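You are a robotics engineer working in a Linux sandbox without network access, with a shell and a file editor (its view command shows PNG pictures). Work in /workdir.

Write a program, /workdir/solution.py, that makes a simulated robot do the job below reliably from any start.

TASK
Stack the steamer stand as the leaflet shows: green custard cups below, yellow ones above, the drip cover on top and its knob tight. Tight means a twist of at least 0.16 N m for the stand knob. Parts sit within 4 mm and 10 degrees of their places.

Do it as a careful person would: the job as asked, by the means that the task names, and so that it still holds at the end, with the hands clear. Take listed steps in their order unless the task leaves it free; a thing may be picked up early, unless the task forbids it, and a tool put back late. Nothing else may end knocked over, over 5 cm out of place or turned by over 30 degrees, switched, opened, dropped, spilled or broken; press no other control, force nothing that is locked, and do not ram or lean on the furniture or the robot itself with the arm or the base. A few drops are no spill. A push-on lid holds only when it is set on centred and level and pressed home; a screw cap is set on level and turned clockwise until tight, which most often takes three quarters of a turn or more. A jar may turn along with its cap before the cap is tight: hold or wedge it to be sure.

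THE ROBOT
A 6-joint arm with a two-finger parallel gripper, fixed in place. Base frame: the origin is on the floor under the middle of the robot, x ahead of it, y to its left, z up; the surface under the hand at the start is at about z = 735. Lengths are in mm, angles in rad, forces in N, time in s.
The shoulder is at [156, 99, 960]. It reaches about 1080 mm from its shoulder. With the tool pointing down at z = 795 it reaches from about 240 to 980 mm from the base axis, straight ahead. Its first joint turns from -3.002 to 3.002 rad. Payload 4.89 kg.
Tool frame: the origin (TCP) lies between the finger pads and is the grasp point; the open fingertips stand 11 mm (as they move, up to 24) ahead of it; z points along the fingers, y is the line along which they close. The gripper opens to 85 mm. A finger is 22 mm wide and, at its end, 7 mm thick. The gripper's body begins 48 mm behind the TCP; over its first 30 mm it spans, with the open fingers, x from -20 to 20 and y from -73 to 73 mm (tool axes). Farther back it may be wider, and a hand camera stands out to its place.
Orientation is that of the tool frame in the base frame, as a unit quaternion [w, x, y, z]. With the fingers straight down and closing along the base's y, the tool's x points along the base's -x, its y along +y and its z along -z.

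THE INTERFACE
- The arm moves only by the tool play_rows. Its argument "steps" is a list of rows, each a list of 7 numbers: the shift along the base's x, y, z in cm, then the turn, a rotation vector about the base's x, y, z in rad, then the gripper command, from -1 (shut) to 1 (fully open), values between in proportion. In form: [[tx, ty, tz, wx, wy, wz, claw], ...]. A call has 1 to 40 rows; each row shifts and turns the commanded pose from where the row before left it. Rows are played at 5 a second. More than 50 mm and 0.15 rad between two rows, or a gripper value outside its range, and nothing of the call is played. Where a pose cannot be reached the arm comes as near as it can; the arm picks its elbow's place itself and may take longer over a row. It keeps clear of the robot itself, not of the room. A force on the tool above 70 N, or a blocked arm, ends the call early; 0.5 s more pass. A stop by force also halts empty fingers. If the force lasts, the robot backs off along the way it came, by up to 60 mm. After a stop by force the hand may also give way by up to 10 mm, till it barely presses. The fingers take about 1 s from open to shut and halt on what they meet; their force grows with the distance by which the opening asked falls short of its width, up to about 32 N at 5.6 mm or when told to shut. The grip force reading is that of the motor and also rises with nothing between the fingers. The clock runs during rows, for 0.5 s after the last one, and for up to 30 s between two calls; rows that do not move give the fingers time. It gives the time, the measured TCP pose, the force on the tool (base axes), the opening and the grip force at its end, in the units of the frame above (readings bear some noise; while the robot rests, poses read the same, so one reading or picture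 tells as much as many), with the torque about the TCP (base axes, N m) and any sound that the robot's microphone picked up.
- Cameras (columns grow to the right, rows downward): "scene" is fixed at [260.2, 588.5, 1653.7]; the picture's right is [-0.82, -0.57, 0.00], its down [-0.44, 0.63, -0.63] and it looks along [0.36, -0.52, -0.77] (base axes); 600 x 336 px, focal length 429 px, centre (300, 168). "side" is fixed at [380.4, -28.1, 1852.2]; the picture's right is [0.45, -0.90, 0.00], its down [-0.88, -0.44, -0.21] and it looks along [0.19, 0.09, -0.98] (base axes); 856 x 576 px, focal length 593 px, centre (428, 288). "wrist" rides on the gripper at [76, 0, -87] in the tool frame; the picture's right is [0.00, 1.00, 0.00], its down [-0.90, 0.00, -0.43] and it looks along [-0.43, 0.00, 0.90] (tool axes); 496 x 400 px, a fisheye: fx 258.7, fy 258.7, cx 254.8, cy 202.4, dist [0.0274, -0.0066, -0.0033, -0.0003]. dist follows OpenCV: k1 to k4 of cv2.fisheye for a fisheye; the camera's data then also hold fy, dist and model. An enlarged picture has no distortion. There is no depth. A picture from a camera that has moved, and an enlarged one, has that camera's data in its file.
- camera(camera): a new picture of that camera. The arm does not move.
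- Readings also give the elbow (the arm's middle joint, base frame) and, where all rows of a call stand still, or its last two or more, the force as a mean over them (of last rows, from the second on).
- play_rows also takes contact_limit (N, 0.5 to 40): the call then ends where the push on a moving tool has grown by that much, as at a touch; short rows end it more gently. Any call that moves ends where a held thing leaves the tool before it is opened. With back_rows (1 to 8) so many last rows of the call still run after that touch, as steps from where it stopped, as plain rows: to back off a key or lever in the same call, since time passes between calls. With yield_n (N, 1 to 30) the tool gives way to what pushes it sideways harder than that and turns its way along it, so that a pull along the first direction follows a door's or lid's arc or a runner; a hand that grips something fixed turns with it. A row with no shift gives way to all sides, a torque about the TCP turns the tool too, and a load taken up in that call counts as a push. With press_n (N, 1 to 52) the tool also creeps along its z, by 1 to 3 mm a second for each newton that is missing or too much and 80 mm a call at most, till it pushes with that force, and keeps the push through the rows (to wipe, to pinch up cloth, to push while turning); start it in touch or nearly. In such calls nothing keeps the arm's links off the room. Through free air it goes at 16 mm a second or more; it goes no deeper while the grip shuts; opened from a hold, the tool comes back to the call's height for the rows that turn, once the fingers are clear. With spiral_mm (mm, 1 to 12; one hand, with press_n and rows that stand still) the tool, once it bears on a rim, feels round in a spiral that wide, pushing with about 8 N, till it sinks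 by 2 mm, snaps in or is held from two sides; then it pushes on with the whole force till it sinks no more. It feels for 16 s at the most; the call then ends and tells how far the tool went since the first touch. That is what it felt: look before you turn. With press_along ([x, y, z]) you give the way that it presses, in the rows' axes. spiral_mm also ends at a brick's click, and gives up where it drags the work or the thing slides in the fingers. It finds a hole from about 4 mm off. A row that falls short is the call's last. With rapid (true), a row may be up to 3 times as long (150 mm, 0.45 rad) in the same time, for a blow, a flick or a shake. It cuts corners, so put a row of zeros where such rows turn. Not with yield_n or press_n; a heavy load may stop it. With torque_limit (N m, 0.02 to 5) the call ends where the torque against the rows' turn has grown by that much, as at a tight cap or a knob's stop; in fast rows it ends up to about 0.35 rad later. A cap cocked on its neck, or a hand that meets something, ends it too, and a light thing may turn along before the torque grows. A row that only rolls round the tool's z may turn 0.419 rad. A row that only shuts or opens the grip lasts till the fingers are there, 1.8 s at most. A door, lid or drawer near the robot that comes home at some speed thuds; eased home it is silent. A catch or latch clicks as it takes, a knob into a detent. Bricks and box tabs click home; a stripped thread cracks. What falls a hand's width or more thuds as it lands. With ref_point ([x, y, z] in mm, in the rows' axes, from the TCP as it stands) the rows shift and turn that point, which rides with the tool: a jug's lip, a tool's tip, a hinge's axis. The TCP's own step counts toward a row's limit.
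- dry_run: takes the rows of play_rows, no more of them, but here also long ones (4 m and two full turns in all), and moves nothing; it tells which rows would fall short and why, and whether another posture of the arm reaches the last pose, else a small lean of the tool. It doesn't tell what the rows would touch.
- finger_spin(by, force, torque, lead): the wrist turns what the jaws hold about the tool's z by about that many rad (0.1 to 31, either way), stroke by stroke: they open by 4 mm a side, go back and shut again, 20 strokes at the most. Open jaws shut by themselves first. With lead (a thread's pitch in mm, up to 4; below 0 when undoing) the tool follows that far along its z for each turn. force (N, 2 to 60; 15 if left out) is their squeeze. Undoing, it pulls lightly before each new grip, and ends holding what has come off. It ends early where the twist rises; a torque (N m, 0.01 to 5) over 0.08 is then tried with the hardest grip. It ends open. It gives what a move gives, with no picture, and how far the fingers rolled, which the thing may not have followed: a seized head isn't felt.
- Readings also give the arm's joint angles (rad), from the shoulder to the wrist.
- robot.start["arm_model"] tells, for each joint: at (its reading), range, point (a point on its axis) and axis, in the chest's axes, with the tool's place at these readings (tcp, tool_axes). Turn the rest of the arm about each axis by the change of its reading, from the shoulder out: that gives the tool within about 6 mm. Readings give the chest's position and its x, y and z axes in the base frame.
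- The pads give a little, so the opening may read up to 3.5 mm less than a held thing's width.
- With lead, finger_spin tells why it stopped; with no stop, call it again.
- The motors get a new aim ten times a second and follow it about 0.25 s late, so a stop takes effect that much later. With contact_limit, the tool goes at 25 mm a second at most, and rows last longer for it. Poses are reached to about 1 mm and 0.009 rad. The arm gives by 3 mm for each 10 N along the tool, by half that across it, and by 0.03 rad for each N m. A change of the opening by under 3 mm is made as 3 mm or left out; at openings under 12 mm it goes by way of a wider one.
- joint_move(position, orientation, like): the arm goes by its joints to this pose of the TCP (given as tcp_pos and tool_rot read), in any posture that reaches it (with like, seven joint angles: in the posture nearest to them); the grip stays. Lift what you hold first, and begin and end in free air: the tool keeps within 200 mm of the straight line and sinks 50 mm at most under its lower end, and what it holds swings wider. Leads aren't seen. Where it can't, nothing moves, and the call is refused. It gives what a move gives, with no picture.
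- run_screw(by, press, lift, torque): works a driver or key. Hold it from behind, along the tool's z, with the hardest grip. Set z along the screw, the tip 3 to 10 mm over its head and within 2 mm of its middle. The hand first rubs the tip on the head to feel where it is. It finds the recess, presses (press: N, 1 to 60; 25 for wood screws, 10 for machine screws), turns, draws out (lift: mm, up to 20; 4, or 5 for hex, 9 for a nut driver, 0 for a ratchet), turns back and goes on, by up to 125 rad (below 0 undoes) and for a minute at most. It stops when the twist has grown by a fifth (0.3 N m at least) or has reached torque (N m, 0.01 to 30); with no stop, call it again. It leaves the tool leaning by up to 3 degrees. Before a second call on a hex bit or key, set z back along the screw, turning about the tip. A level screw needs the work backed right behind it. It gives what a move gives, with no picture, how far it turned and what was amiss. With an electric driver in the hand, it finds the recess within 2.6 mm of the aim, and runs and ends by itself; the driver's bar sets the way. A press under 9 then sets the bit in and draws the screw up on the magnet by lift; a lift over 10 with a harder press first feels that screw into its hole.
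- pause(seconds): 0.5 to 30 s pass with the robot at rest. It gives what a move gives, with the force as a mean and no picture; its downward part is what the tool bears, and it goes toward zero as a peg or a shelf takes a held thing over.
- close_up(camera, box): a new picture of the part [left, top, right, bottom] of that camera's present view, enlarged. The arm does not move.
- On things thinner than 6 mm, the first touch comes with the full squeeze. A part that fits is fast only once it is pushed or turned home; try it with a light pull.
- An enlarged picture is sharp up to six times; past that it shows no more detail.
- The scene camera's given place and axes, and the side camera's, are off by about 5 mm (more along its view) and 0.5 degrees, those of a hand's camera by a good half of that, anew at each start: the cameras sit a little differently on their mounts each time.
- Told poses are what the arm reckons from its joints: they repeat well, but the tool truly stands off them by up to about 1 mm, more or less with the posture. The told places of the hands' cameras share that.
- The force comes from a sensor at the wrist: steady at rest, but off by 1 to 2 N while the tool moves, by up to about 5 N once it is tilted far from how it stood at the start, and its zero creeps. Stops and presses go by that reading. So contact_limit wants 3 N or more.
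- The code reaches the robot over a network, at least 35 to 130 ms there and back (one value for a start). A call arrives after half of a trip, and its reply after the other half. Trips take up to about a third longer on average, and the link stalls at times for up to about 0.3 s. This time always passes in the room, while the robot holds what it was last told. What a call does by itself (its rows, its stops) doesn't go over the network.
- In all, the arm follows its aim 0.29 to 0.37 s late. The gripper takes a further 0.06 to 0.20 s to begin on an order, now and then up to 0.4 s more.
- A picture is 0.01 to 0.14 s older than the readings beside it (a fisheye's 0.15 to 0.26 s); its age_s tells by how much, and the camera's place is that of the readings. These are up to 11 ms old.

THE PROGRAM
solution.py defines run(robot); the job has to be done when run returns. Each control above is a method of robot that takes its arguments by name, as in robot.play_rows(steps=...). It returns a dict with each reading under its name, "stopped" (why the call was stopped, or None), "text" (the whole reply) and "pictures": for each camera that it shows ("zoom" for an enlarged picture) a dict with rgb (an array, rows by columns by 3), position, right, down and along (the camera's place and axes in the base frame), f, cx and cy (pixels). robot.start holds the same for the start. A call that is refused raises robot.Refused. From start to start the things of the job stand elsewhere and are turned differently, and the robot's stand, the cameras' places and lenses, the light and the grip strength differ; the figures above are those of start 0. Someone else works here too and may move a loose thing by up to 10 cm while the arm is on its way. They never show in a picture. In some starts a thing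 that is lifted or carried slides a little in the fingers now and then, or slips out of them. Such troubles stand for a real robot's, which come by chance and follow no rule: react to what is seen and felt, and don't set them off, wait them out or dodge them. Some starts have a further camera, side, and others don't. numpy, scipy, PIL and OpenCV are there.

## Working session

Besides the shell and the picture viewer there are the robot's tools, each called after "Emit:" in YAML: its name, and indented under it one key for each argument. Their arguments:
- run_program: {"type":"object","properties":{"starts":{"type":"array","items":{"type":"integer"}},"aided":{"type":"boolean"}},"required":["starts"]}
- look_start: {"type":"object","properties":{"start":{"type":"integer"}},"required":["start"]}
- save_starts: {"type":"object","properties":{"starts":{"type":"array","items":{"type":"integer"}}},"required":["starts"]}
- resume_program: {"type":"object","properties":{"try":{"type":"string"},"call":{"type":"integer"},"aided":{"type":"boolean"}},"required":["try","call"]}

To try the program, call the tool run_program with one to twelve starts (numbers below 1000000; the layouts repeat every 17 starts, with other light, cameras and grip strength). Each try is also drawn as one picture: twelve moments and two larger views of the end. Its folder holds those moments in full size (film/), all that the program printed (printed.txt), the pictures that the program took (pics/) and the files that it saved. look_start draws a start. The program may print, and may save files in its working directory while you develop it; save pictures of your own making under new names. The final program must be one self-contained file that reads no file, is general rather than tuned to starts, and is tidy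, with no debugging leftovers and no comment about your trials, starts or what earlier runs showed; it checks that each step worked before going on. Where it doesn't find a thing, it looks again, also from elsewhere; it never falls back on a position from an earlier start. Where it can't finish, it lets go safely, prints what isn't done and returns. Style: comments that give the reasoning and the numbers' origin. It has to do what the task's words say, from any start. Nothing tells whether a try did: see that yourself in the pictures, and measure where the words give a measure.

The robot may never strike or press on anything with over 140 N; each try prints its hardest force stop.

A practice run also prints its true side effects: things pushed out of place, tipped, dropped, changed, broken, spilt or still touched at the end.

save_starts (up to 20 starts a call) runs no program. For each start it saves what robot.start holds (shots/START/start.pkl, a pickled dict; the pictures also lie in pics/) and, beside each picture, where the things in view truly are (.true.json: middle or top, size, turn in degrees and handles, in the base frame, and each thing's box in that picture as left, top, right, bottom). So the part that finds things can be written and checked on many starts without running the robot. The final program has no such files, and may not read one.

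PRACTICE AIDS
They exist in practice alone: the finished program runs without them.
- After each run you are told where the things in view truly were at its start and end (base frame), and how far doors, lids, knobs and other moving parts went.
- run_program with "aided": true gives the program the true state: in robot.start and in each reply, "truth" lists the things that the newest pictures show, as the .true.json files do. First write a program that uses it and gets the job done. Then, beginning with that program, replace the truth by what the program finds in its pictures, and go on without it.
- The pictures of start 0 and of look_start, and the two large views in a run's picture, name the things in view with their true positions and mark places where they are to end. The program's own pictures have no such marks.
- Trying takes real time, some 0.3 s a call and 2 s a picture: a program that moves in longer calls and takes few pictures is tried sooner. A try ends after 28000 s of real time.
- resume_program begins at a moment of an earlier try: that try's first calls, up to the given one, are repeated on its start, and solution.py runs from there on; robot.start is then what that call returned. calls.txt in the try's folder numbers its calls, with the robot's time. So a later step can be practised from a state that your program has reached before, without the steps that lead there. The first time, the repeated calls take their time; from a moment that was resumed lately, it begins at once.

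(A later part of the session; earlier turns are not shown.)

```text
truly, at the end (base frame, mm): steamer stand foot middle [558.0, 554.0, 810.0], turned -46.0 degrees; short spacer middle [485.0, 412.0, 745.0], turned -77.0 degrees; cup tier middle [374.0, 618.0, 744.0], turned -47.0 degrees; green custard cup middle [352.0, 960.0, 750.0], turned -159.0 degrees; green custard cup middle [179.0, 472.0, 750.0], turned 119.0 degrees; green custard cup middle [603.0, 158.0, 750.0], turned 140.0 degrees; green custard cup middle [521.0, 354.0, 750.0], turned -135.0 degrees; long spacer middle [423.0, 476.0, 750.0], turned 131.0 degrees; cup tier middle [501.0, 763.0, 744.0], turned -47.0 degrees; yellow custard cup middle [211.0, 760.0, 750.0], turned 130.0 degrees; yellow custard cup middle [342.0, 823.0, 750.0], turned 65.0 degrees; yellow custard cup middle [692.0, 285.0, 750.0], turned -5.0 degrees; yellow custard cup middle [764.0, 210.0, 750.0], turned 20.0 degrees; short spacer middle [644.0, 444.0, 745.0], turned 22.0 degrees; drip cover middle [762.0, 495.0, 750.0], turned -43.0 degrees; stand knob middle [587.0, 391.0, 749.0], turned -169.0 degrees
 0.4277]), 'along': array([ 0.2585,  0.3407, -0.904 ]), 'f': 1498.0, 'cx': 258.6, 'cy': 196.5, 'age_s': 0.217}
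rows 4 {} -> 49.3 [422.5, 475.6, 949.9] [-0.001, -0.443, 0.897, 0.0] F [0.6, 0.5, 0.9] M [-0.1, 0.08, -0.02] op 85.3 0.1 None j6 -0.223 1.0s
rows 5 {} -> 51.0 [587.4, 390.9, 949.9] [-0.001, -0.315, 0.949, 0.0] F [0.8, 0.2, 0.1] M [-0.06, 0.12, -0.01] op 85.3 0.1 None j6 -0.208 1.2s
cam kn_f 1.4s ['stopped', 'text', 'taken', 'truth', 'pictures']
rows 4 {} -> 52.6 [587.4, 391.0, 810.5] [-0.001, -0.315, 0.949, 0.0] F [-0.1, -0.6, 1.1] M [0.08, -0.02, 0.01] op 85.3 0.0 None j6 -0.208 1.1s
zoom kn 1.2s {'position': array([525.6, 346.6, 897.8]), 'right': array([-0.5972,  0.8021,  0.0015]), 'down': array([0.7254, 0.5393, 0.4277]), 'along': array([ 0.3422,  0.2565, -0.904 ]), 'f': 1363.1, 'cx': 257.6, 'cy': 206.2, 'age_s': 0.208}
rows 4 {} -> 54.3 [586.2, 390.9, 949.4] [-0.001, -0.315, 0.949, 0.0] F [0.5, 0.4, 0.1] M [-0.06, 0.07, 0.01] op 85.3 0.1 None j6 -0.208 1.0s
rows 10 {} -> 57.0 [179.4, 472.2, 950.8] [0.0, -0.615, 0.789, -0.002] F [0.3, 0.1, 0.5] M [-0.02, 0.03, 0.0] op 85.3 0.0 None j6 -0.278 3.8s
cam gc_f 1.2s ['stopped', 'text', 'taken', 'truth', 'pictures']
rows 4 {} -> 58.6 [179.4, 471.6, 809.4] [0.0, -0.614, 0.789, -0.001] F [0.4, -0.1, 0.4] M [0.03, 0.04, 0.03] op 85.3 0.0 None j6 -0.278 1.1s
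zoom gc 1.2s {'position': array([159.2, 397.8, 896.5]), 'right': array([-9.695e-01,  2.451e-01, -8.000e-04]), 'down': array([0.2212, 0.8763, 0.428 ]), 'along': array([ 0.1057,  0.4148, -0.9038]), 'f': 1065.2, 'cx': 255.7, 'cy': 205.5, 'age_s': 0.195}
rows 4 {} -> 60.3 [178.9, 472.3, 950.5] [0.0, -0.614, 0.789, -0.001] F [0.4, 0.0, 0.4] M [-0.03, 0.05, 0.0] op 85.3 0.0 None j6 -0.276 1.3s
rows 13 {} -> 63.6 [692.8, 284.7, 950.6] [0.001, -0.21, 0.978, 0.001] F [-0.1, -0.2, 0.1] M [0.01, -0.02, 0.01] op 85.3 0.0 None j6 -0.194 2.1s
cam yc_f 1.2s ['stopped', 'text', 'taken', 'truth', 'pictures']
rows 4 {} -> 65.3 [691.2, 285.5, 809.6] [0.001, -0.21, 0.978, 0.0] F [0.7, 0.0, 0.4] M [-0.02, 0.1, -0.01] op 85.3 0.1 None j6 -0.194 1.0s
zoom yc 0.9s {'position': array([620.7, 255.2, 896.6]), 'right': array([-4.103e-01,  9.119e-01,  6.000e-04]), 'down': array([0.8229, 0.37  , 0.4313]), 'along': array([ 0.3931,  0.1774, -0.9022]), 'f': 1066.3, 'cx': 264.4, 'cy': 205.7, 'age_s': 0.193}
rows 4 {} -> 67.0 [692.1, 284.9, 950.0] [0.002, -0.21, 0.978, 0.0] F [0.6, -0.2, -0.1] M [0.02, 0.09, 0.01] op 85.3 0.1 None j6 -0.194 1.0s
REAL 1798949372.9377887 80.1246862411499

start 8: the program ran to its end; ended at 72 s after 60 calls; force stops 0; side effects: none; picture: runs/006_start8/film.png
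truly, at the start (base frame, mm): steamer stand foot middle [465.0, 525.0, 810.0], turned -45.0 degrees; short spacer middle [551.0, 337.0, 745.0], turned 92.0 degrees; cup tier middle [259.0, 395.0, 744.0], turned 19.0 degrees; green custard cup middle [319.0, 870.0, 750.0], turned -174.0 degrees; green custard cup middle [148.0, 567.0, 750.0], turned -41.0 degrees; green custard cup middle [649.0, 101.0, 750.0], turned 80.0 degrees; green custard cup middle [623.0, 255.0, 750.0], turned -76.0 degrees; long spacer middle [401.0, 145.0, 750.0], turned -25.0 degrees; cup tier middle [407.0, 717.0, 744.0], turned 134.0 degrees; yellow custard cup middle [231.0, 663.0, 750.0], turned -145.0 degrees; yellow custard cup middle [99.0, 664.0, 750.0], turned -58.0 degrees; yellow custard cup middle [380.0, 261.0, 750.0], turned -83.0 degrees; yellow custard cup middle [707.0, 169.0, 750.0], turned -93.0 degrees; short spacer middle [610.0, 564.0, 745.0], turned -6.0 degrees; drip cover middle [646.0, 417.0, 750.0], turned -46.0 degrees; stand knob middle [837.0, 253.0, 749.0], turned 83.0 degrees
truly, at the end (base frame, mm): steamer stand foot middle [465.0, 525.0, 810.0], turned -45.0 degrees; short spacer middle [551.0, 337.0, 745.0], turned 92.0 degrees; cup tier middle [259.0, 395.0, 744.0], turned 19.0 degrees; green custard cup middle [319.0, 870.0, 750.0], turned -174.0 degrees; green custard cup middle [148.0, 567.0, 750.0], turned -41.0 degrees; green custard cup middle [649.0, 101.0, 750.0], turned 80.0 degrees; green custard cup middle [623.0, 255.0, 750.0], turned -76.0 degrees; long spacer middle [401.0, 145.0, 750.0], turned -25.0 degrees; cup tier middle [407.0, 717.0, 744.0], turned 134.0 degrees; yellow custard cup middle [231.0, 663.0, 750.0], turned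 -145.0 degrees; yellow custard cup middle [99.0, 664.0, 750.0], turned -58.0 degrees; yellow custard cup middle [380.0, 261.0, 750.0], turned -83.0 degrees; yellow custard cup middle [707.0, 169.0, 750.0], turned -93.0 degrees; short spacer middle [610.0, 564.0, 745.0], turned -6.0 degrees; drip cover middle [646.0, 417.0, 750.0], turned -46.0 degrees; stand knob middle [837.0, 253.0, 749.0], turned 83.0 degrees
 'along': array([ 0.4125,  0.1307, -0.9015]), 'f': 1363.1, 'cx': 252.2, 'cy': 206.2, 'age_s': 0.243}
rows 4 {} -> 53.0 [836.3, 253.8, 950.8] [0.001, -0.156, 0.988, -0.002] F [0.1, -0.8, 0.0] M [0.1, 0.04, 0.02] op 85.2 0.0 None j6 -0.161 1.9s
rows 17 {} -> 57.1 [148.4, 567.8, 950.4] [-0.002, -0.651, 0.759, -0.001] F [0.3, -0.4, 0.5] M [0.07, 0.07, 0.04] op 85.2 0.1 None j6 -0.237 3.2s
cam gc_f 1.9s ['stopped', 'text', 'taken', 'truth', 'pictures']
rows 4 {} -> 58.7 [148.6, 566.6, 810.1] [-0.002, -0.651, 0.759, -0.001] F [0.2, -0.3, 0.4] M [0.04, 0.03, 0.02] op 85.2 0.1 None j6 -0.237 1.1s
zoom gc 1.2s {'position': array([135.5, 491.4, 897.7]), 'right': array([-0.9881,  0.1533,  0.0012]), 'down': array([0.1392, 0.8935, 0.427 ]), 'along': array([ 0.0644,  0.4221, -0.9043]), 'f': 1067.5, 'cx': 255.7, 'cy': 210.2, 'age_s': 0.232}
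rows 4 {} -> 60.3 [148.2, 566.2, 949.7] [-0.002, -0.651, 0.759, -0.001] F [-0.2, -0.3, -0.2] M [0.03, 0.02, 0.02] op 85.2 0.1 None j6 -0.237 0.9s
rows 9 {} -> 62.8 [379.6, 261.1, 949.3] [0.001, -0.335, 0.942, 0.001] F [-0.2, 0.3, 0.5] M [-0.04, 0.0, 0.03] op 85.2 0.0 None j6 -0.332 1.6s
cam yc_f 1.5s ['stopped', 'text', 'taken', 'truth', 'pictures']
rows 4 {} -> 64.4 [380.6, 261.3, 810.4] [0.001, -0.335, 0.942, 0.0] F [-0.2, -0.4, 0.0] M [0.06, -0.01, 0.03] op 85.2 0.1 None j6 -0.332 1.2s
zoom yc 1.3s {'position': array([320.8, 214. , 897.5]), 'right': array([-6.323e-01,  7.746e-01,  3.000e-04]), 'down': array([0.6986, 0.57  , 0.4324]), 'along': array([ 0.3347,  0.2737, -0.9017]), 'f': 1067.5, 'cx': 260.0, 'cy': 218.6, 'age_s': 0.252}
rows 4 {} -> 66.0 [379.9, 261.1, 950.0] [0.001, -0.335, 0.942, 0.0] F [-0.2, 0.2, -0.2] M [-0.04, 0.0, 0.01] op 85.2 0.1 None j6 -0.332 1.3s
rows 8 {} -> 68.3 [645.8, 417.0, 950.1] [0.0, -0.305, 0.952, 0.0] F [0.1, -0.3, -0.2] M [0.03, 0.02, 0.03] op 85.2 0.1 None j6 -0.188 1.4s
cam dc_f 1.2s ['stopped', 'text', 'taken', 'truth', 'pictures']
rows 4 {} -> 69.9 [646.2, 417.3, 809.7] [0.001, -0.305, 0.952, 0.0] F [0.0, -0.2, 0.3] M [0.01, 0.01, 0.03] op 85.2 0.1 None j6 -0.188 1.0s
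zoom dc 1.2s {'position': array([583. , 373.8, 897. ]), 'right': array([-5.805e-01,  8.142e-01,  6.000e-04]), 'down': array([0.7344, 0.5233, 0.4321]), 'along': array([ 0.3515,  0.2513, -0.9018]), 'f': 396.0, 'cx': 254.2, 'cy': 230.8, 'age_s': 0.238}
rows 4 {} -> 71.6 [645.7, 416.9, 950.5] [0.001, -0.305, 0.952, 0.0] F [-0.2, -0.2, 0.0] M [0.03, -0.03, 0.0] op 85.2 0.1 None j6 -0.188 1.1s
REAL 1798949374.0464008 86.80131936073303

start 10: the program ran to its end; ended at 78 s after 60 calls; force stops 0; side effects: none; picture: runs/006_start10/film.png
truly, at the start (base frame, mm): steamer stand foot middle [586.0, 432.0, 810.0], turned -45.0 degrees; short spacer middle [901.0, 327.0, 745.0], turned -159.0 degrees; cup tier middle [302.0, 369.0, 744.0], turned 72.0 degrees; green custard cup middle [354.0, 580.0, 750.0], turned -26.0 degrees; green custard cup middle [300.0, 773.0, 750.0], turned 78.0 degrees; green custard cup middle [908.0, 146.0, 750.0], turned 46.0 degrees; green custard cup middle [581.0, 133.0, 750.0], turned -63.0 degrees; long spacer middle [438.0, 268.0, 750.0], turned 27.0 degrees; cup tier middle [556.0, 660.0, 744.0], turned 55.0 degrees; yellow custard cup middle [463.0, 537.0, 750.0], turned -60.0 degrees; yellow custard cup middle [229.0, 520.0, 750.0], turned -114.0 degrees; yellow custard cup middle [582.0, 255.0, 750.0], turned 101.0 degrees; yellow custard cup middle [965.0, 358.0, 750.0], turned -101.0 degrees; short spacer middle [830.0, 156.0, 745.0], turned 94.0 degrees; drip cover middle [783.0, 378.0, 750.0], turned -47.0 degrees; stand knob middle [774.0, 180.0, 749.0], turned -60.0 degrees
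truly, at the end (base frame, mm): steamer stand foot middle [586.0, 432.0, 810.0], turned -45.0 degrees; short spacer middle [901.0, 327.0, 745.0], turned -159.0 degrees; cup tier middle [302.0, 369.0, 744.0], turned 72.0 degrees; green custard cup middle [354.0, 580.0, 750.0], turned -26.0 degrees; green custard cup middle [300.0, 773.0, 750.0], turned 78.0 degrees; green custard cup middle [908.0, 146.0, 750.0], turned 46.0 degrees; green custard cup middle [581.0, 133.0, 750.0], turned -63.0 degrees; long spacer middle [438.0, 268.0, 750.0], turned 27.0 degrees; cup tier middle [556.0, 660.0, 744.0], turned 55.0 degrees; yellow custard cup middle [463.0, 537.0, 750.0], turned -60.0 degrees; yellow custard cup middle [229.0, 520.0, 750.0], turned -114.0 degrees; yellow custard cup middle [582.0, 255.0, 750.0], turned 101.0 degrees; yellow custard cup middle [965.0, 358.0, 750.0], turned -101.0 degrees; short spacer middle [830.0, 156.0, 745.0], turned 94.0 degrees; drip cover middle [783.0, 378.0, 750.0], turned -47.0 degrees; stand knob middle [774.0, 180.0, 749.0], turned -60.0 degrees
 0.2202, 0.4323]), 'along': array([ 0.4194,  0.105 , -0.9018]), 'f': 1365.0, 'cx': 268.8, 'cy': 217.3, 'age_s': 0.21}
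rows 4 {} -> 58.3 [773.6, 180.0, 950.3] [0.001, -0.123, 0.992, 0.0] F [0.0, 0.3, -0.1] M [-0.04, -0.03, -0.01] op 85.2 0.1 None j6 -0.183 1.1s
rows 6 {} -> 60.2 [581.0, 132.8, 948.9] [0.002, -0.123, 0.992, 0.0] F [0.3, -0.2, -0.1] M [0.04, 0.01, 0.02] op 85.2 0.1 None j6 -0.25 1.4s
cam gc_f 1.0s ['stopped', 'text', 'taken', 'truth', 'pictures']
rows 4 {} -> 61.9 [581.0, 133.0, 810.4] [0.001, -0.123, 0.992, 0.0] F [0.0, 0.1, 0.3] M [-0.01, -0.02, 0.01] op 85.2 0.2 None j6 -0.25 1.1s
zoom gc 0.9s {'position': array([506.5, 115.6, 897.7]), 'right': array([-2.440e-01,  9.698e-01, -5.000e-04]), 'down': array([0.8745, 0.2202, 0.4322]), 'along': array([ 0.4192,  0.105 , -0.9018]), 'f': 1066.3, 'cx': 264.4, 'cy': 214.1, 'age_s': 0.228}
rows 4 {} -> 63.6 [581.0, 133.0, 950.5] [0.001, -0.123, 0.992, 0.0] F [0.0, 0.0, 0.0] M [0.0, -0.02, 0.0] op 85.2 0.0 None j6 -0.25 1.0s
rows 12 {} -> 67.5 [229.7, 520.4, 950.4] [0.001, -0.587, 0.81, 0.0] F [0.3, -0.1, 0.1] M [0.03, 0.02, 0.02] op 85.2 0.1 None j6 -0.244 2.7s
cam yc_f 1.0s ['stopped', 'text', 'taken', 'truth', 'pictures']
rows 4 {} -> 69.2 [229.1, 520.4, 809.7] [0.001, -0.587, 0.81, 0.0] F [-0.1, 0.0, 0.7] M [0.03, -0.02, 0.01] op 85.2 0.0 None j6 -0.243 1.1s
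zoom yc 1.1s {'position': array([203.7, 448. , 896.7]), 'right': array([-0.9499,  0.3126, -0.002 ]), 'down': array([0.2811, 0.8569, 0.432 ]), 'along': array([ 0.1368,  0.4098, -0.9019]), 'f': 1057.3, 'cx': 262.2, 'cy': 214.4, 'age_s': 0.213}
rows 4 {} -> 70.9 [229.0, 519.8, 950.5] [0.002, -0.587, 0.81, 0.0] F [0.2, 0.1, -0.1] M [-0.01, 0.01, -0.01] op 85.2 0.1 None j6 -0.244 1.1s
rows 13 {} -> 74.2 [783.8, 377.7, 950.0] [-0.002, -0.237, 0.972, 0.0] F [-0.1, 0.7, 0.1] M [-0.1, -0.04, 0.0] op 85.2 0.1 None j6 -0.162 2.3s
cam dc_f 1.2s ['stopped', 'text', 'taken', 'truth', 'pictures']
rows 4 {} -> 75.9 [783.1, 378.1, 810.3] [-0.002, -0.237, 0.972, 0.0] F [-0.1, -0.2, 0.7] M [0.05, -0.03, 0.01] op 85.2 0.2 None j6 -0.162 1.1s
zoom dc 0.8s {'position': array([714.6, 344.2, 897.6]), 'right': array([-4.609e-01,  8.874e-01, -1.000e-04]), 'down': array([0.8022, 0.4167, 0.4277]), 'along': array([ 0.3796,  0.1971, -0.9039]), 'f': 396.0, 'cx': 256.3, 'cy': 230.7, 'age_s': 0.21}
rows 4 {} -> 77.6 [782.6, 377.9, 949.9] [-0.001, -0.237, 0.972, 0.0] F [0.1, 0.0, 0.0] M [0.02, 0.01, 0.01] op 85.2 0.0 None j6 -0.162 1.1s
REAL 1798949420.7987788 83.20043611526489

start 11: the program ran to its end; ended at 79 s after 60 calls; force stops 0; side effects: none; picture: runs/006_start11/film.png
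truly, at the start (base frame, mm): steamer stand foot middle [450.0, -171.0, 810.0], turned 162.0 degrees; short spacer middle [855.0, -124.0, 745.0], turned 111.0 degrees; cup tier middle [425.0, 53.0, 744.0], turned 127.0 degrees; green custard cup middle [605.0, 230.0, 750.0], turned -124.0 degrees; green custard cup middle [861.0, 223.0, 750.0], turned 53.0 degrees; green custard cup middle [538.0, -331.0, 750.0], turned 4.0 degrees; green custard cup middle [479.0, -534.0, 750.0], turned -179.0 degrees; long spacer middle [429.0, -290.0, 750.0], turned -177.0 degrees; cup tier middle [714.0, 41.0, 744.0], turned 162.0 degrees; yellow custard cup middle [517.0, 316.0, 750.0], turned -23.0 degrees; yellow custard cup middle [522.0, 231.0, 750.0], turned -119.0 degrees; yellow custard cup middle [616.0, -390.0, 750.0], turned -2.0 degrees; yellow custard cup middle [828.0, -351.0, 750.0], turned -144.0 degrees; short spacer middle [716.0, -326.0, 745.0], turned 108.0 degrees; drip cover middle [702.0, -179.0, 750.0], turned -180.0 degrees; stand knob middle [550.0, -538.0, 749.0], turned 15.0 degrees
truly, at the end (base frame, mm): steamer stand foot middle [450.0, -171.0, 810.0], turned 162.0 degrees; short spacer middle [855.0, -124.0, 745.0], turned 111.0 degrees; cup tier middle [425.0, 53.0, 744.0], turned 127.0 degrees; green custard cup middle [605.0, 230.0, 750.0], turned -124.0 degrees; green custard cup middle [861.0, 223.0, 750.0], turned 53.0 degrees; green custard cup middle [538.0, -331.0, 750.0], turned 4.0 degrees; green custard cup middle [479.0, -534.0, 750.0], turned -179.0 degrees; long spacer middle [429.0, -290.0, 750.0], turned -177.0 degrees; cup tier middle [714.0, 41.0, 744.0], turned 162.0 degrees; yellow custard cup middle [517.0, 316.0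, 750.0], turned -23.0 degrees; yellow custard cup middle [522.0, 231.0, 750.0], turned -119.0 degrees; yellow custard cup middle [616.0, -390.0, 750.0], turned -2.0 degrees; yellow custard cup middle [828.0, -351.0, 750.0], turned -144.0 degrees; short spacer middle [716.0, -326.0, 745.0], turned 108.0 degrees; drip cover middle [702.0, -179.0, 750.0], turned -180.0 degrees; stand knob middle [550.0, -538.0, 749.0], turned 15.0 degrees
g': array([ 0.2894, -0.3197, -0.9022]), 'f': 1363.1, 'cx': 263.0, 'cy': 205.8, 'age_s': 0.186}
rows 4 {} -> 58.5 [550.0, -538.2, 950.2] [0.0, 0.403, 0.915, -0.002] F [0.0, 0.1, -0.3] M [-0.02, 0.0, -0.02] op 85.1 0.0 None j6 -0.187 1.2s
rows 6 {} -> 60.6 [538.2, -331.0, 950.5] [-0.002, 0.3, 0.954, 0.0] F [-0.2, 0.2, 0.4] M [-0.04, -0.04, 0.0] op 85.1 0.1 None j6 -0.229 1.5s
cam gc_f 1.1s ['stopped', 'text', 'taken', 'truth', 'pictures']
rows 4 {} -> 62.5 [537.9, -330.8, 809.7] [-0.003, 0.3, 0.954, 0.0] F [-0.2, 0.3, 0.5] M [-0.03, 0.01, 0.0] op 85.1 0.2 None j6 -0.227 1.2s
zoom gc 1.1s {'position': array([ 476.3, -286.1,  897.3]), 'right': array([ 0.5728,  0.8197, -0.001 ]), 'down': array([ 0.7419, -0.5179,  0.426 ]), 'along': array([ 0.3487, -0.2448, -0.9047]), 'f': 1066.3, 'cx': 260.2, 'cy': 210.0, 'age_s': 0.189}
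rows 4 {} -> 64.3 [538.2, -331.2, 950.5] [-0.002, 0.3, 0.954, 0.0] F [-0.5, 0.1, -0.1] M [-0.02, -0.05, -0.02] op 85.1 0.1 None j6 -0.229 1.4s
rows 13 {} -> 67.8 [520.5, 231.3, 950.2] [-0.001, -0.231, 0.973, -0.001] F [-0.1, 0.3, 0.1] M [-0.05, -0.03, -0.01] op 85.1 0.1 None j6 -0.264 2.3s
cam yc_f 1.2s ['stopped', 'text', 'taken', 'truth', 'pictures']
rows 4 {} -> 69.8 [522.1, 230.9, 810.2] [-0.002, -0.231, 0.973, 0.0] F [-0.3, 0.1, 0.7] M [0.0, -0.02, 0.0] op 85.1 0.1 None j6 -0.264 1.3s
zoom yc 0.8s {'position': array([453.4, 197.8, 897.5]), 'right': array([-4.484e-01,  8.938e-01, -2.000e-04]), 'down': array([0.8075, 0.4051, 0.4286]), 'along': array([ 0.3831,  0.192 , -0.9035]), 'f': 1067.5, 'cx': 260.0, 'cy': 214.4, 'age_s': 0.198}
rows 4 {} -> 71.7 [522.4, 231.0, 950.3] [-0.001, -0.231, 0.973, 0.0] F [-0.4, 0.7, 0.0] M [-0.08, -0.04, -0.02] op 85.1 0.1 None j6 -0.264 1.2s
rows 11 {} -> 74.8 [702.6, -179.2, 949.5] [0.0, 0.134, 0.991, -0.002] F [-0.3, 0.7, -0.1] M [-0.11, -0.02, -0.02] op 85.1 0.0 None j6 -0.202 2.3s
cam dc_f 1.0s ['stopped', 'text', 'taken', 'truth', 'pictures']
rows 4 {} -> 76.7 [702.0, -178.6, 809.8] [0.0, 0.134, 0.991, -0.002] F [-0.1, 0.2, 0.2] M [-0.02, 0.0, 0.01] op 85.1 0.0 None j6 -0.204 1.2s
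zoom dc 1.0s {'position': array([ 628.8, -156.5,  897. ]), 'right': array([ 0.2659,  0.964 , -0.0039]), 'down': array([ 0.8701, -0.2382,  0.4316]), 'along': array([ 0.4151, -0.1182, -0.902 ]), 'f': 393.5, 'cx': 255.3, 'cy': 229.7, 'age_s': 0.188}
rows 4 {} -> 78.5 [701.4, -178.9, 951.0] [-0.001, 0.134, 0.991, 0.0] F [0.2, 0.5, 0.0] M [-0.07, 0.03, -0.03] op 85.1 0.0 None j6 -0.206 1.4s
REAL 1798949391.7291722 87.39600920677185

start 12: the program ran to its end; ended at 62 s after 50 calls; force stops 0; side effects: none; picture: runs/006_start12/film.png
truly, at the start (base frame, mm): steamer stand foot middle [700.0, 458.0, 810.0], turned 35.0 degrees; short spacer middle [711.0, 610.0, 745.0], turned 73.0 degrees; cup tier middle [358.0, 386.0, 744.0], turned -138.0 degrees; green custard cup middle [268.0, 520.0, 750.0], turned -156.0 degrees; green custard cup middle [339.0, 711.0, 750.0], turned 38.0 degrees; green custard cup middle [492.0, 339.0, 750.0], turned -46.0 degrees; green custard cup middle [561.0, 216.0, 750.0], turned 124.0 degrees; long spacer middle [929.0, 175.0, 750.0], turned 33.0 degrees; cup tier middle [520.0, 640.0, 744.0], turned -52.0 degrees; yellow custard cup middle [403.0, 528.0, 750.0], turned -134.0 degrees; yellow custard cup middle [469.0, 501.0, 750.0], turned -139.0 degrees; yellow custard cup middle [597.0, 374.0, 750.0], turned -150.0 degrees; yellow custard cup middle [873.0, 69.0, 750.0], turned 172.0 degrees; short spacer middle [729.0, 176.0, 745.0], turned 94.0 degrees; drip cover middle [991.0, 322.0, 750.0], turned -171.0 degrees; stand knob middle [616.0, 270.0, 749.0], turned 109.0 degrees
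truly, at the end (base frame, mm): steamer stand foot middle [700.0, 458.0, 810.0], turned 35.0 degrees; short spacer middle [711.0, 610.0, 745.0], turned 73.0 degrees; cup tier middle [358.0, 386.0, 744.0], turned -138.0 degrees; green custard cup middle [268.0, 520.0, 750.0], turned -156.0 degrees; green custard cup middle [339.0, 711.0, 750.0], turned 38.0 degrees; green custard cup middle [492.0, 339.0, 750.0], turned -46.0 degrees; green custard cup middle [561.0, 216.0, 750.0], turned 124.0 degrees; long spacer middle [929.0, 175.0, 750.0], turned 33.0 degrees; cup tier middle [520.0, 640.0, 744.0], turned -52.0 degrees; yellow custard cup middle [403.0, 528.0, 750.0], turned -134.0 degrees; yellow custard cup middle [469.0, 501.0, 750.0], turned -139.0 degrees; yellow custard cup middle [597.0, 374.0, 750.0], turned -150.0 degrees; yellow custard cup middle [873.0, 69.0, 750.0], turned 172.0 degrees; short spacer middle [729.0, 176.0, 745.0], turned 94.0 degrees; drip cover middle [991.0, 322.0, 750.0], turned -171.0 degrees; stand knob middle [616.0, 270.0, 749.0], turned 109.0 degrees
327, 0.4318]), 'along': array([ 0.4161,  0.1151, -0.902 ]), 'f': 1500.2, 'cx': 264.9, 'cy': 220.2, 'age_s': 0.211}
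rows 4 {} -> 45.1 [729.0, 176.0, 949.6] [0.001, -0.131, 0.991, 0.002] F [0.2, -0.2, -0.3] M [0.04, 0.03, 0.02] op 85.1 0.1 None j6 -0.201 1.1s
rows 5 {} -> 46.8 [616.2, 269.8, 950.2] [0.003, -0.222, 0.975, 0.001] F [0.6, -0.7, 0.1] M [0.1, 0.07, 0.01] op 85.1 0.0 None j6 -0.216 1.4s
cam kn_f 1.2s ['stopped', 'text', 'taken', 'truth', 'pictures']
rows 4 {} -> 48.6 [616.2, 270.3, 809.3] [0.0, -0.227, 0.974, 0.001] F [0.0, 0.0, 0.4] M [0.0, -0.01, 0.02] op 85.1 0.1 None j6 -0.223 1.1s
zoom kn 1.2s {'position': array([546.9, 237.7, 896.6]), 'right': array([-0.4422,  0.8969,  0.0018]), 'down': array([0.8096, 0.3982, 0.4312]), 'along': array([ 0.3861,  0.1922, -0.9022]), 'f': 1348.4, 'cx': 265.5, 'cy': 206.3, 'age_s': 0.215}
rows 4 {} -> 50.4 [615.3, 270.2, 950.3] [0.0, -0.227, 0.974, 0.001] F [0.0, -0.4, -0.8] M [0.06, 0.01, 0.0] op 85.1 0.0 None j6 -0.223 1.2s
rows 10 {} -> 53.3 [267.6, 519.9, 950.6] [0.0, -0.561, 0.828, -0.003] F [0.6, -0.4, -0.2] M [0.05, 0.08, -0.01] op 85.1 0.1 None j6 -0.241 2.2s
cam gc_f 1.3s ['stopped', 'text', 'taken', 'truth', 'pictures']
rows 4 {} -> 55.1 [268.2, 520.2, 809.2] [0.0, -0.561, 0.828, -0.003] F [-0.1, -0.1, 0.5] M [0.0, -0.01, 0.02] op 85.1 0.0 None j6 -0.241 1.2s
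zoom gc 1.1s {'position': array([238.4, 449.9, 897. ]), 'right': array([-0.9291,  0.3699, -0.0037]), 'down': array([0.3329, 0.8404, 0.4276]), 'along': array([ 0.1613,  0.396 , -0.9039]), 'f': 1059.6, 'cx': 260.1, 'cy': 212.3, 'age_s': 0.212}
rows 4 {} -> 56.9 [268.1, 519.9, 950.4] [0.0, -0.561, 0.828, -0.002] F [-0.1, -0.3, -0.6] M [0.03, -0.03, 0.0] op 85.1 0.0 None j6 -0.241 1.2s
rows 4 {} -> 58.5 [402.8, 527.7, 950.1] [-0.002, -0.476, 0.88, 0.001] F [-0.1, -0.6, -0.1] M [0.07, -0.02, -0.01] op 85.1 0.0 None j6 -0.213 1.3s
cam yc_f 0.8s ['stopped', 'text', 'taken', 'truth', 'pictures']
rows 4 {} -> 60.3 [403.5, 528.5, 810.0] [-0.002, -0.476, 0.88, 0.001] F [-0.2, -0.1, 0.3] M [0.01, -0.02, 0.02] op 85.1 0.0 None j6 -0.213 1.0s
zoom yc 1.1s {'position': array([360.8, 465. , 897.3]), 'right': array([-0.8376,  0.5462,  0.0031]), 'down': array([0.4944, 0.7556, 0.4298]), 'along': array([ 0.2324,  0.3615, -0.9029]), 'f': 1060.7, 'cx': 259.9, 'cy': 216.7, 'age_s': 0.237}
rows 4 {} -> 62.1 [403.0, 527.5, 950.5] [-0.001, -0.476, 0.88, 0.001] F [0.6, -0.5, -0.3] M [0.07, 0.06, 0.01] op 85.1 0.0 None j6 -0.215 1.1s
REAL 1798949396.8993065 74.36977458000183

start 13: the program ran to its end; ended at 67 s after 55 calls; force stops 0; side effects: none; picture: runs/006_start13/film.png
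truly, at the start (base frame, mm): steamer stand foot middle [440.0, -405.0, 810.0], turned 106.0 degrees; short spacer middle [659.0, -724.0, 745.0], turned 141.0 degrees; cup tier middle [500.0, -207.0, 744.0], turned -93.0 degrees; green custard cup middle [743.0, -127.0, 750.0], turned -155.0 degrees; green custard cup middle [819.0, 34.0, 750.0], turned -9.0 degrees; green custard cup middle [556.0, -771.0, 750.0], turned 133.0 degrees; green custard cup middle [500.0, -575.0, 750.0], turned 108.0 degrees; long spacer middle [620.0, -373.0, 750.0], turned 130.0 degrees; cup tier middle [765.0, -299.0, 744.0], turned 96.0 degrees; yellow custard cup middle [652.0, 45.0, 750.0], turned 171.0 degrees; yellow custard cup middle [516.0, -51.0, 750.0], turned 7.0 degrees; yellow custard cup middle [799.0, -562.0, 750.0], turned 6.0 degrees; yellow custard cup middle [751.0, -471.0, 750.0], turned 76.0 degrees; short spacer middle [349.0, -720.0, 745.0], turned 106.0 degrees; drip cover middle [666.0, -602.0, 750.0], turned 86.0 degrees; stand knob middle [532.0, -683.0, 749.0], turned -93.0 degrees
truly, at the end (base frame, mm): steamer stand foot middle [440.0, -405.0, 810.0], turned 106.0 degrees; short spacer middle [659.0, -724.0, 745.0], turned 141.0 degrees; cup tier middle [500.0, -207.0, 744.0], turned -93.0 degrees; green custard cup middle [743.0, -127.0, 750.0], turned -155.0 degrees; green custard cup middle [819.0, 34.0, 750.0], turned -9.0 degrees; green custard cup middle [556.0, -771.0, 750.0], turned 133.0 degrees; green custard cup middle [500.0, -575.0, 750.0], turned 108.0 degrees; long spacer middle [620.0, -373.0, 750.0], turned 130.0 degrees; cup tier middle [765.0, -299.0, 744.0], turned 96.0 degrees; yellow custard cup middle [652.0, 45.0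, 750.0], turned 171.0 degrees; yellow custard cup middle [516.0, -51.0, 750.0], turned 7.0 degrees; yellow custard cup middle [799.0, -562.0, 750.0], turned 6.0 degrees; yellow custard cup middle [751.0, -471.0, 750.0], turned 76.0 degrees; short spacer middle [349.0, -720.0, 745.0], turned 106.0 degrees; drip cover middle [666.0, -602.0, 750.0], turned 86.0 degrees; stand knob middle [532.0, -683.0, 749.0], turned -93.0 degrees
  0.4319]), 'along': array([ 0.3585, -0.2409, -0.9019]), 'f': 1498.0, 'cx': 264.5, 'cy': 196.5, 'age_s': 0.196}
rows 4 {} -> 49.0 [620.5, -373.4, 950.2] [0.001, 0.291, 0.957, -0.001] F [0.3, 0.1, -0.1] M [0.0, 0.02, -0.02] op 85.3 0.0 None j6 -0.199 1.2s
rows 8 {} -> 51.4 [531.7, -683.5, 950.0] [0.0, 0.465, 0.885, 0.001] F [0.5, 0.2, 0.1] M [0.0, 0.07, 0.0] op 85.3 0.1 None j6 -0.162 1.5s
cam kn_f 0.9s ['stopped', 'text', 'taken', 'truth', 'pictures']
rows 4 {} -> 53.0 [532.5, -682.6, 810.2] [0.001, 0.465, 0.885, 0.0] F [0.1, 0.2, 0.5] M [-0.02, 0.01, 0.01] op 85.3 0.1 None j6 -0.161 1.1s
zoom kn 0.8s {'position': array([ 490.3, -618.9,  897.6]), 'right': array([0.8234, 0.5674, 0.0013]), 'down': array([ 0.5118, -0.7437,  0.4302]), 'along': array([ 0.2451, -0.3536, -0.9027]), 'f': 1365.0, 'cx': 265.8, 'cy': 205.8, 'age_s': 0.205}
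rows 4 {} -> 54.8 [531.5, -683.0, 950.1] [0.001, 0.465, 0.885, 0.0] F [0.3, -0.1, 0.1] M [0.03, 0.04, 0.01] op 85.3 0.0 None j6 -0.162 1.1s
rows 14 {} -> 58.4 [743.7, -125.9, 950.1] [-0.001, 0.09, 0.996, 0.0] F [0.2, -0.5, 0.3] M [0.07, 0.03, -0.01] op 85.3 0.0 None j6 -0.195 2.5s
cam gc_f 1.0s ['stopped', 'text', 'taken', 'truth', 'pictures']
rows 4 {} -> 60.0 [743.5, -127.7, 810.3] [-0.001, 0.091, 0.996, 0.0] F [0.0, -0.1, 0.2] M [0.02, -0.03, 0.01] op 85.3 0.0 None j6 -0.197 1.2s
zoom gc 0.7s {'position': array([ 668.8, -112.5,  897.6]), 'right': array([1.808e-01, 9.836e-01, 7.000e-04]), 'down': array([ 0.8892, -0.1637,  0.4272]), 'along': array([ 0.4203, -0.0767, -0.9041]), 'f': 1060.7, 'cx': 255.7, 'cy': 216.7, 'age_s': 0.179}
rows 4 {} -> 61.6 [742.7, -126.9, 949.6] [-0.001, 0.091, 0.996, 0.0] F [0.3, 0.0, -0.2] M [0.02, 0.03, 0.0] op 85.3 0.2 None j6 -0.197 1.2s
rows 6 {} -> 63.6 [515.6, -50.6, 949.7] [0.001, 0.057, 0.998, -0.002] F [0.5, 0.0, 0.0] M [0.01, 0.06, -0.01] op 85.3 0.0 None j6 -0.293 1.7s
cam yc_f 0.9s ['stopped', 'text', 'taken', 'truth', 'pictures']
rows 4 {} -> 65.2 [516.6, -51.6, 810.6] [0.0, 0.057, 0.998, -0.001] F [0.0, -0.1, 0.5] M [0.04, -0.01, 0.01] op 85.3 0.0 None j6 -0.293 1.1s
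zoom yc 0.8s {'position': array([440.8, -41.1, 897.7]), 'right': array([ 0.1137,  0.9935, -0.0017]), 'down': array([ 0.8975, -0.1019,  0.4292]), 'along': array([ 0.4263, -0.0504, -0.9032]), 'f': 1067.5, 'cx': 255.7, 'cy': 218.6, 'age_s': 0.194}
rows 4 {} -> 66.9 [515.3, -50.7, 950.3] [0.001, 0.057, 0.998, -0.002] F [0.0, 0.2, 0.1] M [-0.03, -0.02, -0.01] op 85.3 0.1 None j6 -0.293 1.2s
REAL 1798949415.110685 76.85366868972778

start 15: the program ran to its end; ended at 67 s after 60 calls; force stops 0; side effects: none; picture: runs/006_start15/film.png
truly, at the start (base frame, mm): steamer stand foot middle [636.0, -3.0, 810.0], turned -92.0 degrees; short spacer middle [696.0, -308.0, 745.0], turned 133.0 degrees; cup tier middle [392.0, 104.0, 744.0], turned -121.0 degrees; green custard cup middle [520.0, 374.0, 750.0], turned -150.0 degrees; green custard cup middle [608.0, 125.0, 750.0], turned 62.0 degrees; green custard cup middle [686.0, -401.0, 750.0], turned -46.0 degrees; green custard cup middle [377.0, -278.0, 750.0], turned -133.0 degrees; long spacer middle [596.0, -362.0, 750.0], turned -2.0 degrees; cup tier middle [747.0, 193.0, 744.0], turned 176.0 degrees; yellow custard cup middle [850.0, 360.0, 750.0], turned 36.0 degrees; yellow custard cup middle [767.0, 32.0, 750.0], turned 73.0 degrees; yellow custard cup middle [487.0, -81.0, 750.0], turned 118.0 degrees; yellow custard cup middle [848.0, -409.0, 750.0], turned 47.0 degrees; short spacer middle [921.0, -231.0, 745.0], turned 32.0 degrees; drip cover middle [687.0, -181.0, 750.0], turned -97.0 degrees; stand knob middle [534.0, -329.0, 749.0], turned -141.0 degrees
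truly, at the end (base frame, mm): steamer stand foot middle [636.0, -3.0, 810.0], turned -92.0 degrees; short spacer middle [696.0, -308.0, 745.0], turned 133.0 degrees; cup tier middle [392.0, 104.0, 744.0], turned -121.0 degrees; green custard cup middle [520.0, 374.0, 750.0], turned -150.0 degrees; green custard cup middle [608.0, 125.0, 750.0], turned 62.0 degrees; green custard cup middle [686.0, -401.0, 750.0], turned -46.0 degrees; green custard cup middle [377.0, -278.0, 750.0], turned -133.0 degrees; long spacer middle [596.0, -362.0, 750.0], turned -2.0 degrees; cup tier middle [747.0, 193.0, 744.0], turned 176.0 degrees; yellow custard cup middle [850.0, 360.0, 750.0], turned 36.0 degrees; yellow custard cup middle [767.0, 32.0, 750.0], turned 73.0 degrees; yellow custard cup middle [487.0, -81.0, 750.0], turned 118.0 degrees; yellow custard cup middle [848.0, -409.0, 750.0], turned 47.0 degrees; short spacer middle [921.0, -231.0, 745.0], turned 32.0 degrees; drip cover middle [687.0, -181.0, 750.0], turned -97.0 degrees; stand knob middle [534.0, -329.0, 749.0], turned -141.0 degrees
, -0.5154,  0.4289]), 'along': array([ 0.3527, -0.244 , -0.9034]), 'f': 1363.1, 'cx': 263.0, 'cy': 211.6, 'age_s': 0.2}
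rows 4 {} -> 52.3 [534.1, -328.9, 950.9] [0.0, 0.299, 0.954, 0.001] F [0.9, -1.4, -0.2] M [0.2, 0.13, 0.0] op 85.3 0.0 None j6 -0.234 1.2s
rows 5 {} -> 53.9 [376.5, -277.8, 949.5] [0.0, 0.354, 0.935, 0.001] F [0.5, -0.7, -0.3] M [0.12, 0.08, 0.0] op 85.3 0.0 None j6 -0.323 1.3s
cam gc_f 0.9s ['stopped', 'text', 'taken', 'truth', 'pictures']
rows 4 {} -> 55.5 [376.9, -278.0, 810.5] [0.0, 0.354, 0.935, 0.001] F [0.5, -0.4, 1.1] M [0.04, 0.08, 0.01] op 85.3 0.1 None j6 -0.323 1.0s
zoom gc 0.8s {'position': array([ 320.5, -226.7,  898. ]), 'right': array([6.595e-01, 7.518e-01, 7.000e-04]), 'down': array([ 0.6791, -0.5962,  0.4282]), 'along': array([ 0.3223, -0.2819, -0.9037]), 'f': 1067.5, 'cx': 260.0, 'cy': 212.3, 'age_s': 0.225}
rows 4 {} -> 57.2 [377.2, -278.5, 949.7] [-0.001, 0.353, 0.936, 0.001] F [1.1, -0.2, 0.1] M [0.04, 0.18, 0.0] op 85.3 0.1 None j6 -0.323 1.2s
rows 6 {} -> 59.0 [486.9, -80.7, 949.9] [-0.003, 0.095, 0.995, 0.002] F [0.0, -0.6, 0.1] M [0.08, 0.01, -0.01] op 85.3 0.1 None j6 -0.311 1.3s
cam yc_f 1.2s ['stopped', 'text', 'taken', 'truth', 'pictures']
rows 4 {} -> 60.6 [486.9, -81.3, 810.3] [-0.002, 0.095, 0.995, 0.002] F [0.6, -0.5, 1.1] M [0.07, 0.09, 0.0] op 85.3 0.0 None j6 -0.312 1.1s
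zoom yc 0.9s {'position': array([412.4, -65.6, 897.9]), 'right': array([0.1881, 0.9821, 0.003 ]), 'down': array([ 0.8883, -0.1714,  0.4261]), 'along': array([ 0.4189, -0.0776, -0.9047]), 'f': 1066.3, 'cx': 260.2, 'cy': 210.0, 'age_s': 0.193}
rows 4 {} -> 62.3 [487.3, -81.3, 950.0] [-0.002, 0.095, 0.995, 0.002] F [0.8, 0.0, -0.4] M [0.0, 0.11, -0.02] op 85.3 0.1 None j6 -0.311 1.2s
rows 6 {} -> 64.1 [686.6, -180.6, 949.6] [-0.003, 0.14, 0.99, 0.0] F [-0.1, -0.5, 0.4] M [0.05, 0.0, 0.0] op 85.3 0.0 None j6 -0.206 1.4s
cam dc_f 0.9s ['stopped', 'text', 'taken', 'truth', 'pictures']
rows 4 {} -> 65.7 [686.4, -180.8, 810.8] [-0.002, 0.14, 0.99, 0.0] F [0.3, -0.9, 0.5] M [0.12, 0.03, 0.0] op 85.3 0.0 None j6 -0.206 1.0s
zoom dc 1.0s {'position': array([ 613.5, -158.4,  898.3]), 'right': array([ 0.2752,  0.9614, -0.0018]), 'down': array([ 0.8697, -0.2481,  0.4267]), 'along': array([ 0.4098, -0.1191, -0.9044]), 'f': 399.7, 'cx': 254.2, 'cy': 228.4, 'age_s': 0.208}
rows 4 {} -> 67.4 [687.3, -180.5, 949.8] [-0.002, 0.14, 0.99, 0.0] F [0.5, -0.2, 0.4] M [0.02, 0.06, -0.01] op 85.3 0.0 None j6 -0.206 1.3s
REAL 1798949396.0962837 82.81411910057068

start 16: the program ran to its end; ended at 72 s after 60 calls; force stops 0; side effects: none; picture: runs/006_start16/film.png
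truly, at the start (base frame, mm): steamer stand foot middle [230.0, 554.0, 810.0], turned -42.0 degrees; short spacer middle [595.0, 608.0, 745.0], turned -29.0 degrees; cup tier middle [289.0, 333.0, 744.0], turned 32.0 degrees; green custard cup middle [387.0, 895.0, 750.0], turned 43.0 degrees; green custard cup middle [67.0, 738.0, 750.0], turned -101.0 degrees; green custard cup middle [411.0, 227.0, 750.0], turned -77.0 degrees; green custard cup middle [480.0, 307.0, 750.0], turned -122.0 degrees; long spacer middle [541.0, 616.0, 750.0], turned 34.0 degrees; cup tier middle [378.0, 660.0, 744.0], turned -37.0 degrees; yellow custard cup middle [243.0, 806.0, 750.0], turned 79.0 degrees; yellow custard cup middle [157.0, 705.0, 750.0], turned 138.0 degrees; yellow custard cup middle [609.0, 211.0, 750.0], turned 105.0 degrees; yellow custard cup middle [403.0, 487.0, 750.0], turned -127.0 degrees; short spacer middle [719.0, 323.0, 745.0], turned -54.0 degrees; drip cover middle [646.0, 480.0, 750.0], turned -45.0 degrees; stand knob middle [489.0, 61.0, 749.0], turned -150.0 degrees
truly, at the end (base frame, mm): steamer stand foot middle [230.0, 554.0, 810.0], turned -42.0 degrees; short spacer middle [595.0, 608.0, 745.0], turned -29.0 degrees; cup tier middle [289.0, 333.0, 744.0], turned 32.0 degrees; green custard cup middle [387.0, 895.0, 750.0], turned 43.0 degrees; green custard cup middle [67.0, 738.0, 750.0], turned -101.0 degrees; green custard cup middle [411.0, 227.0, 750.0], turned -77.0 degrees; green custard cup middle [480.0, 307.0, 750.0], turned -122.0 degrees; long spacer middle [541.0, 616.0, 750.0], turned 34.0 degrees; cup tier middle [378.0, 660.0, 744.0], turned -37.0 degrees; yellow custard cup middle [243.0, 806.0, 750.0], turned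 79.0 degrees; yellow custard cup middle [157.0, 705.0, 750.0], turned 138.0 degrees; yellow custard cup middle [609.0, 211.0, 750.0], turned 105.0 degrees; yellow custard cup middle [403.0, 487.0, 750.0], turned -127.0 degrees; short spacer middle [719.0, 323.0, 745.0], turned -54.0 degrees; drip cover middle [646.0, 480.0, 750.0], turned -45.0 degrees; stand knob middle [489.0, 61.0, 749.0], turned -150.0 degrees
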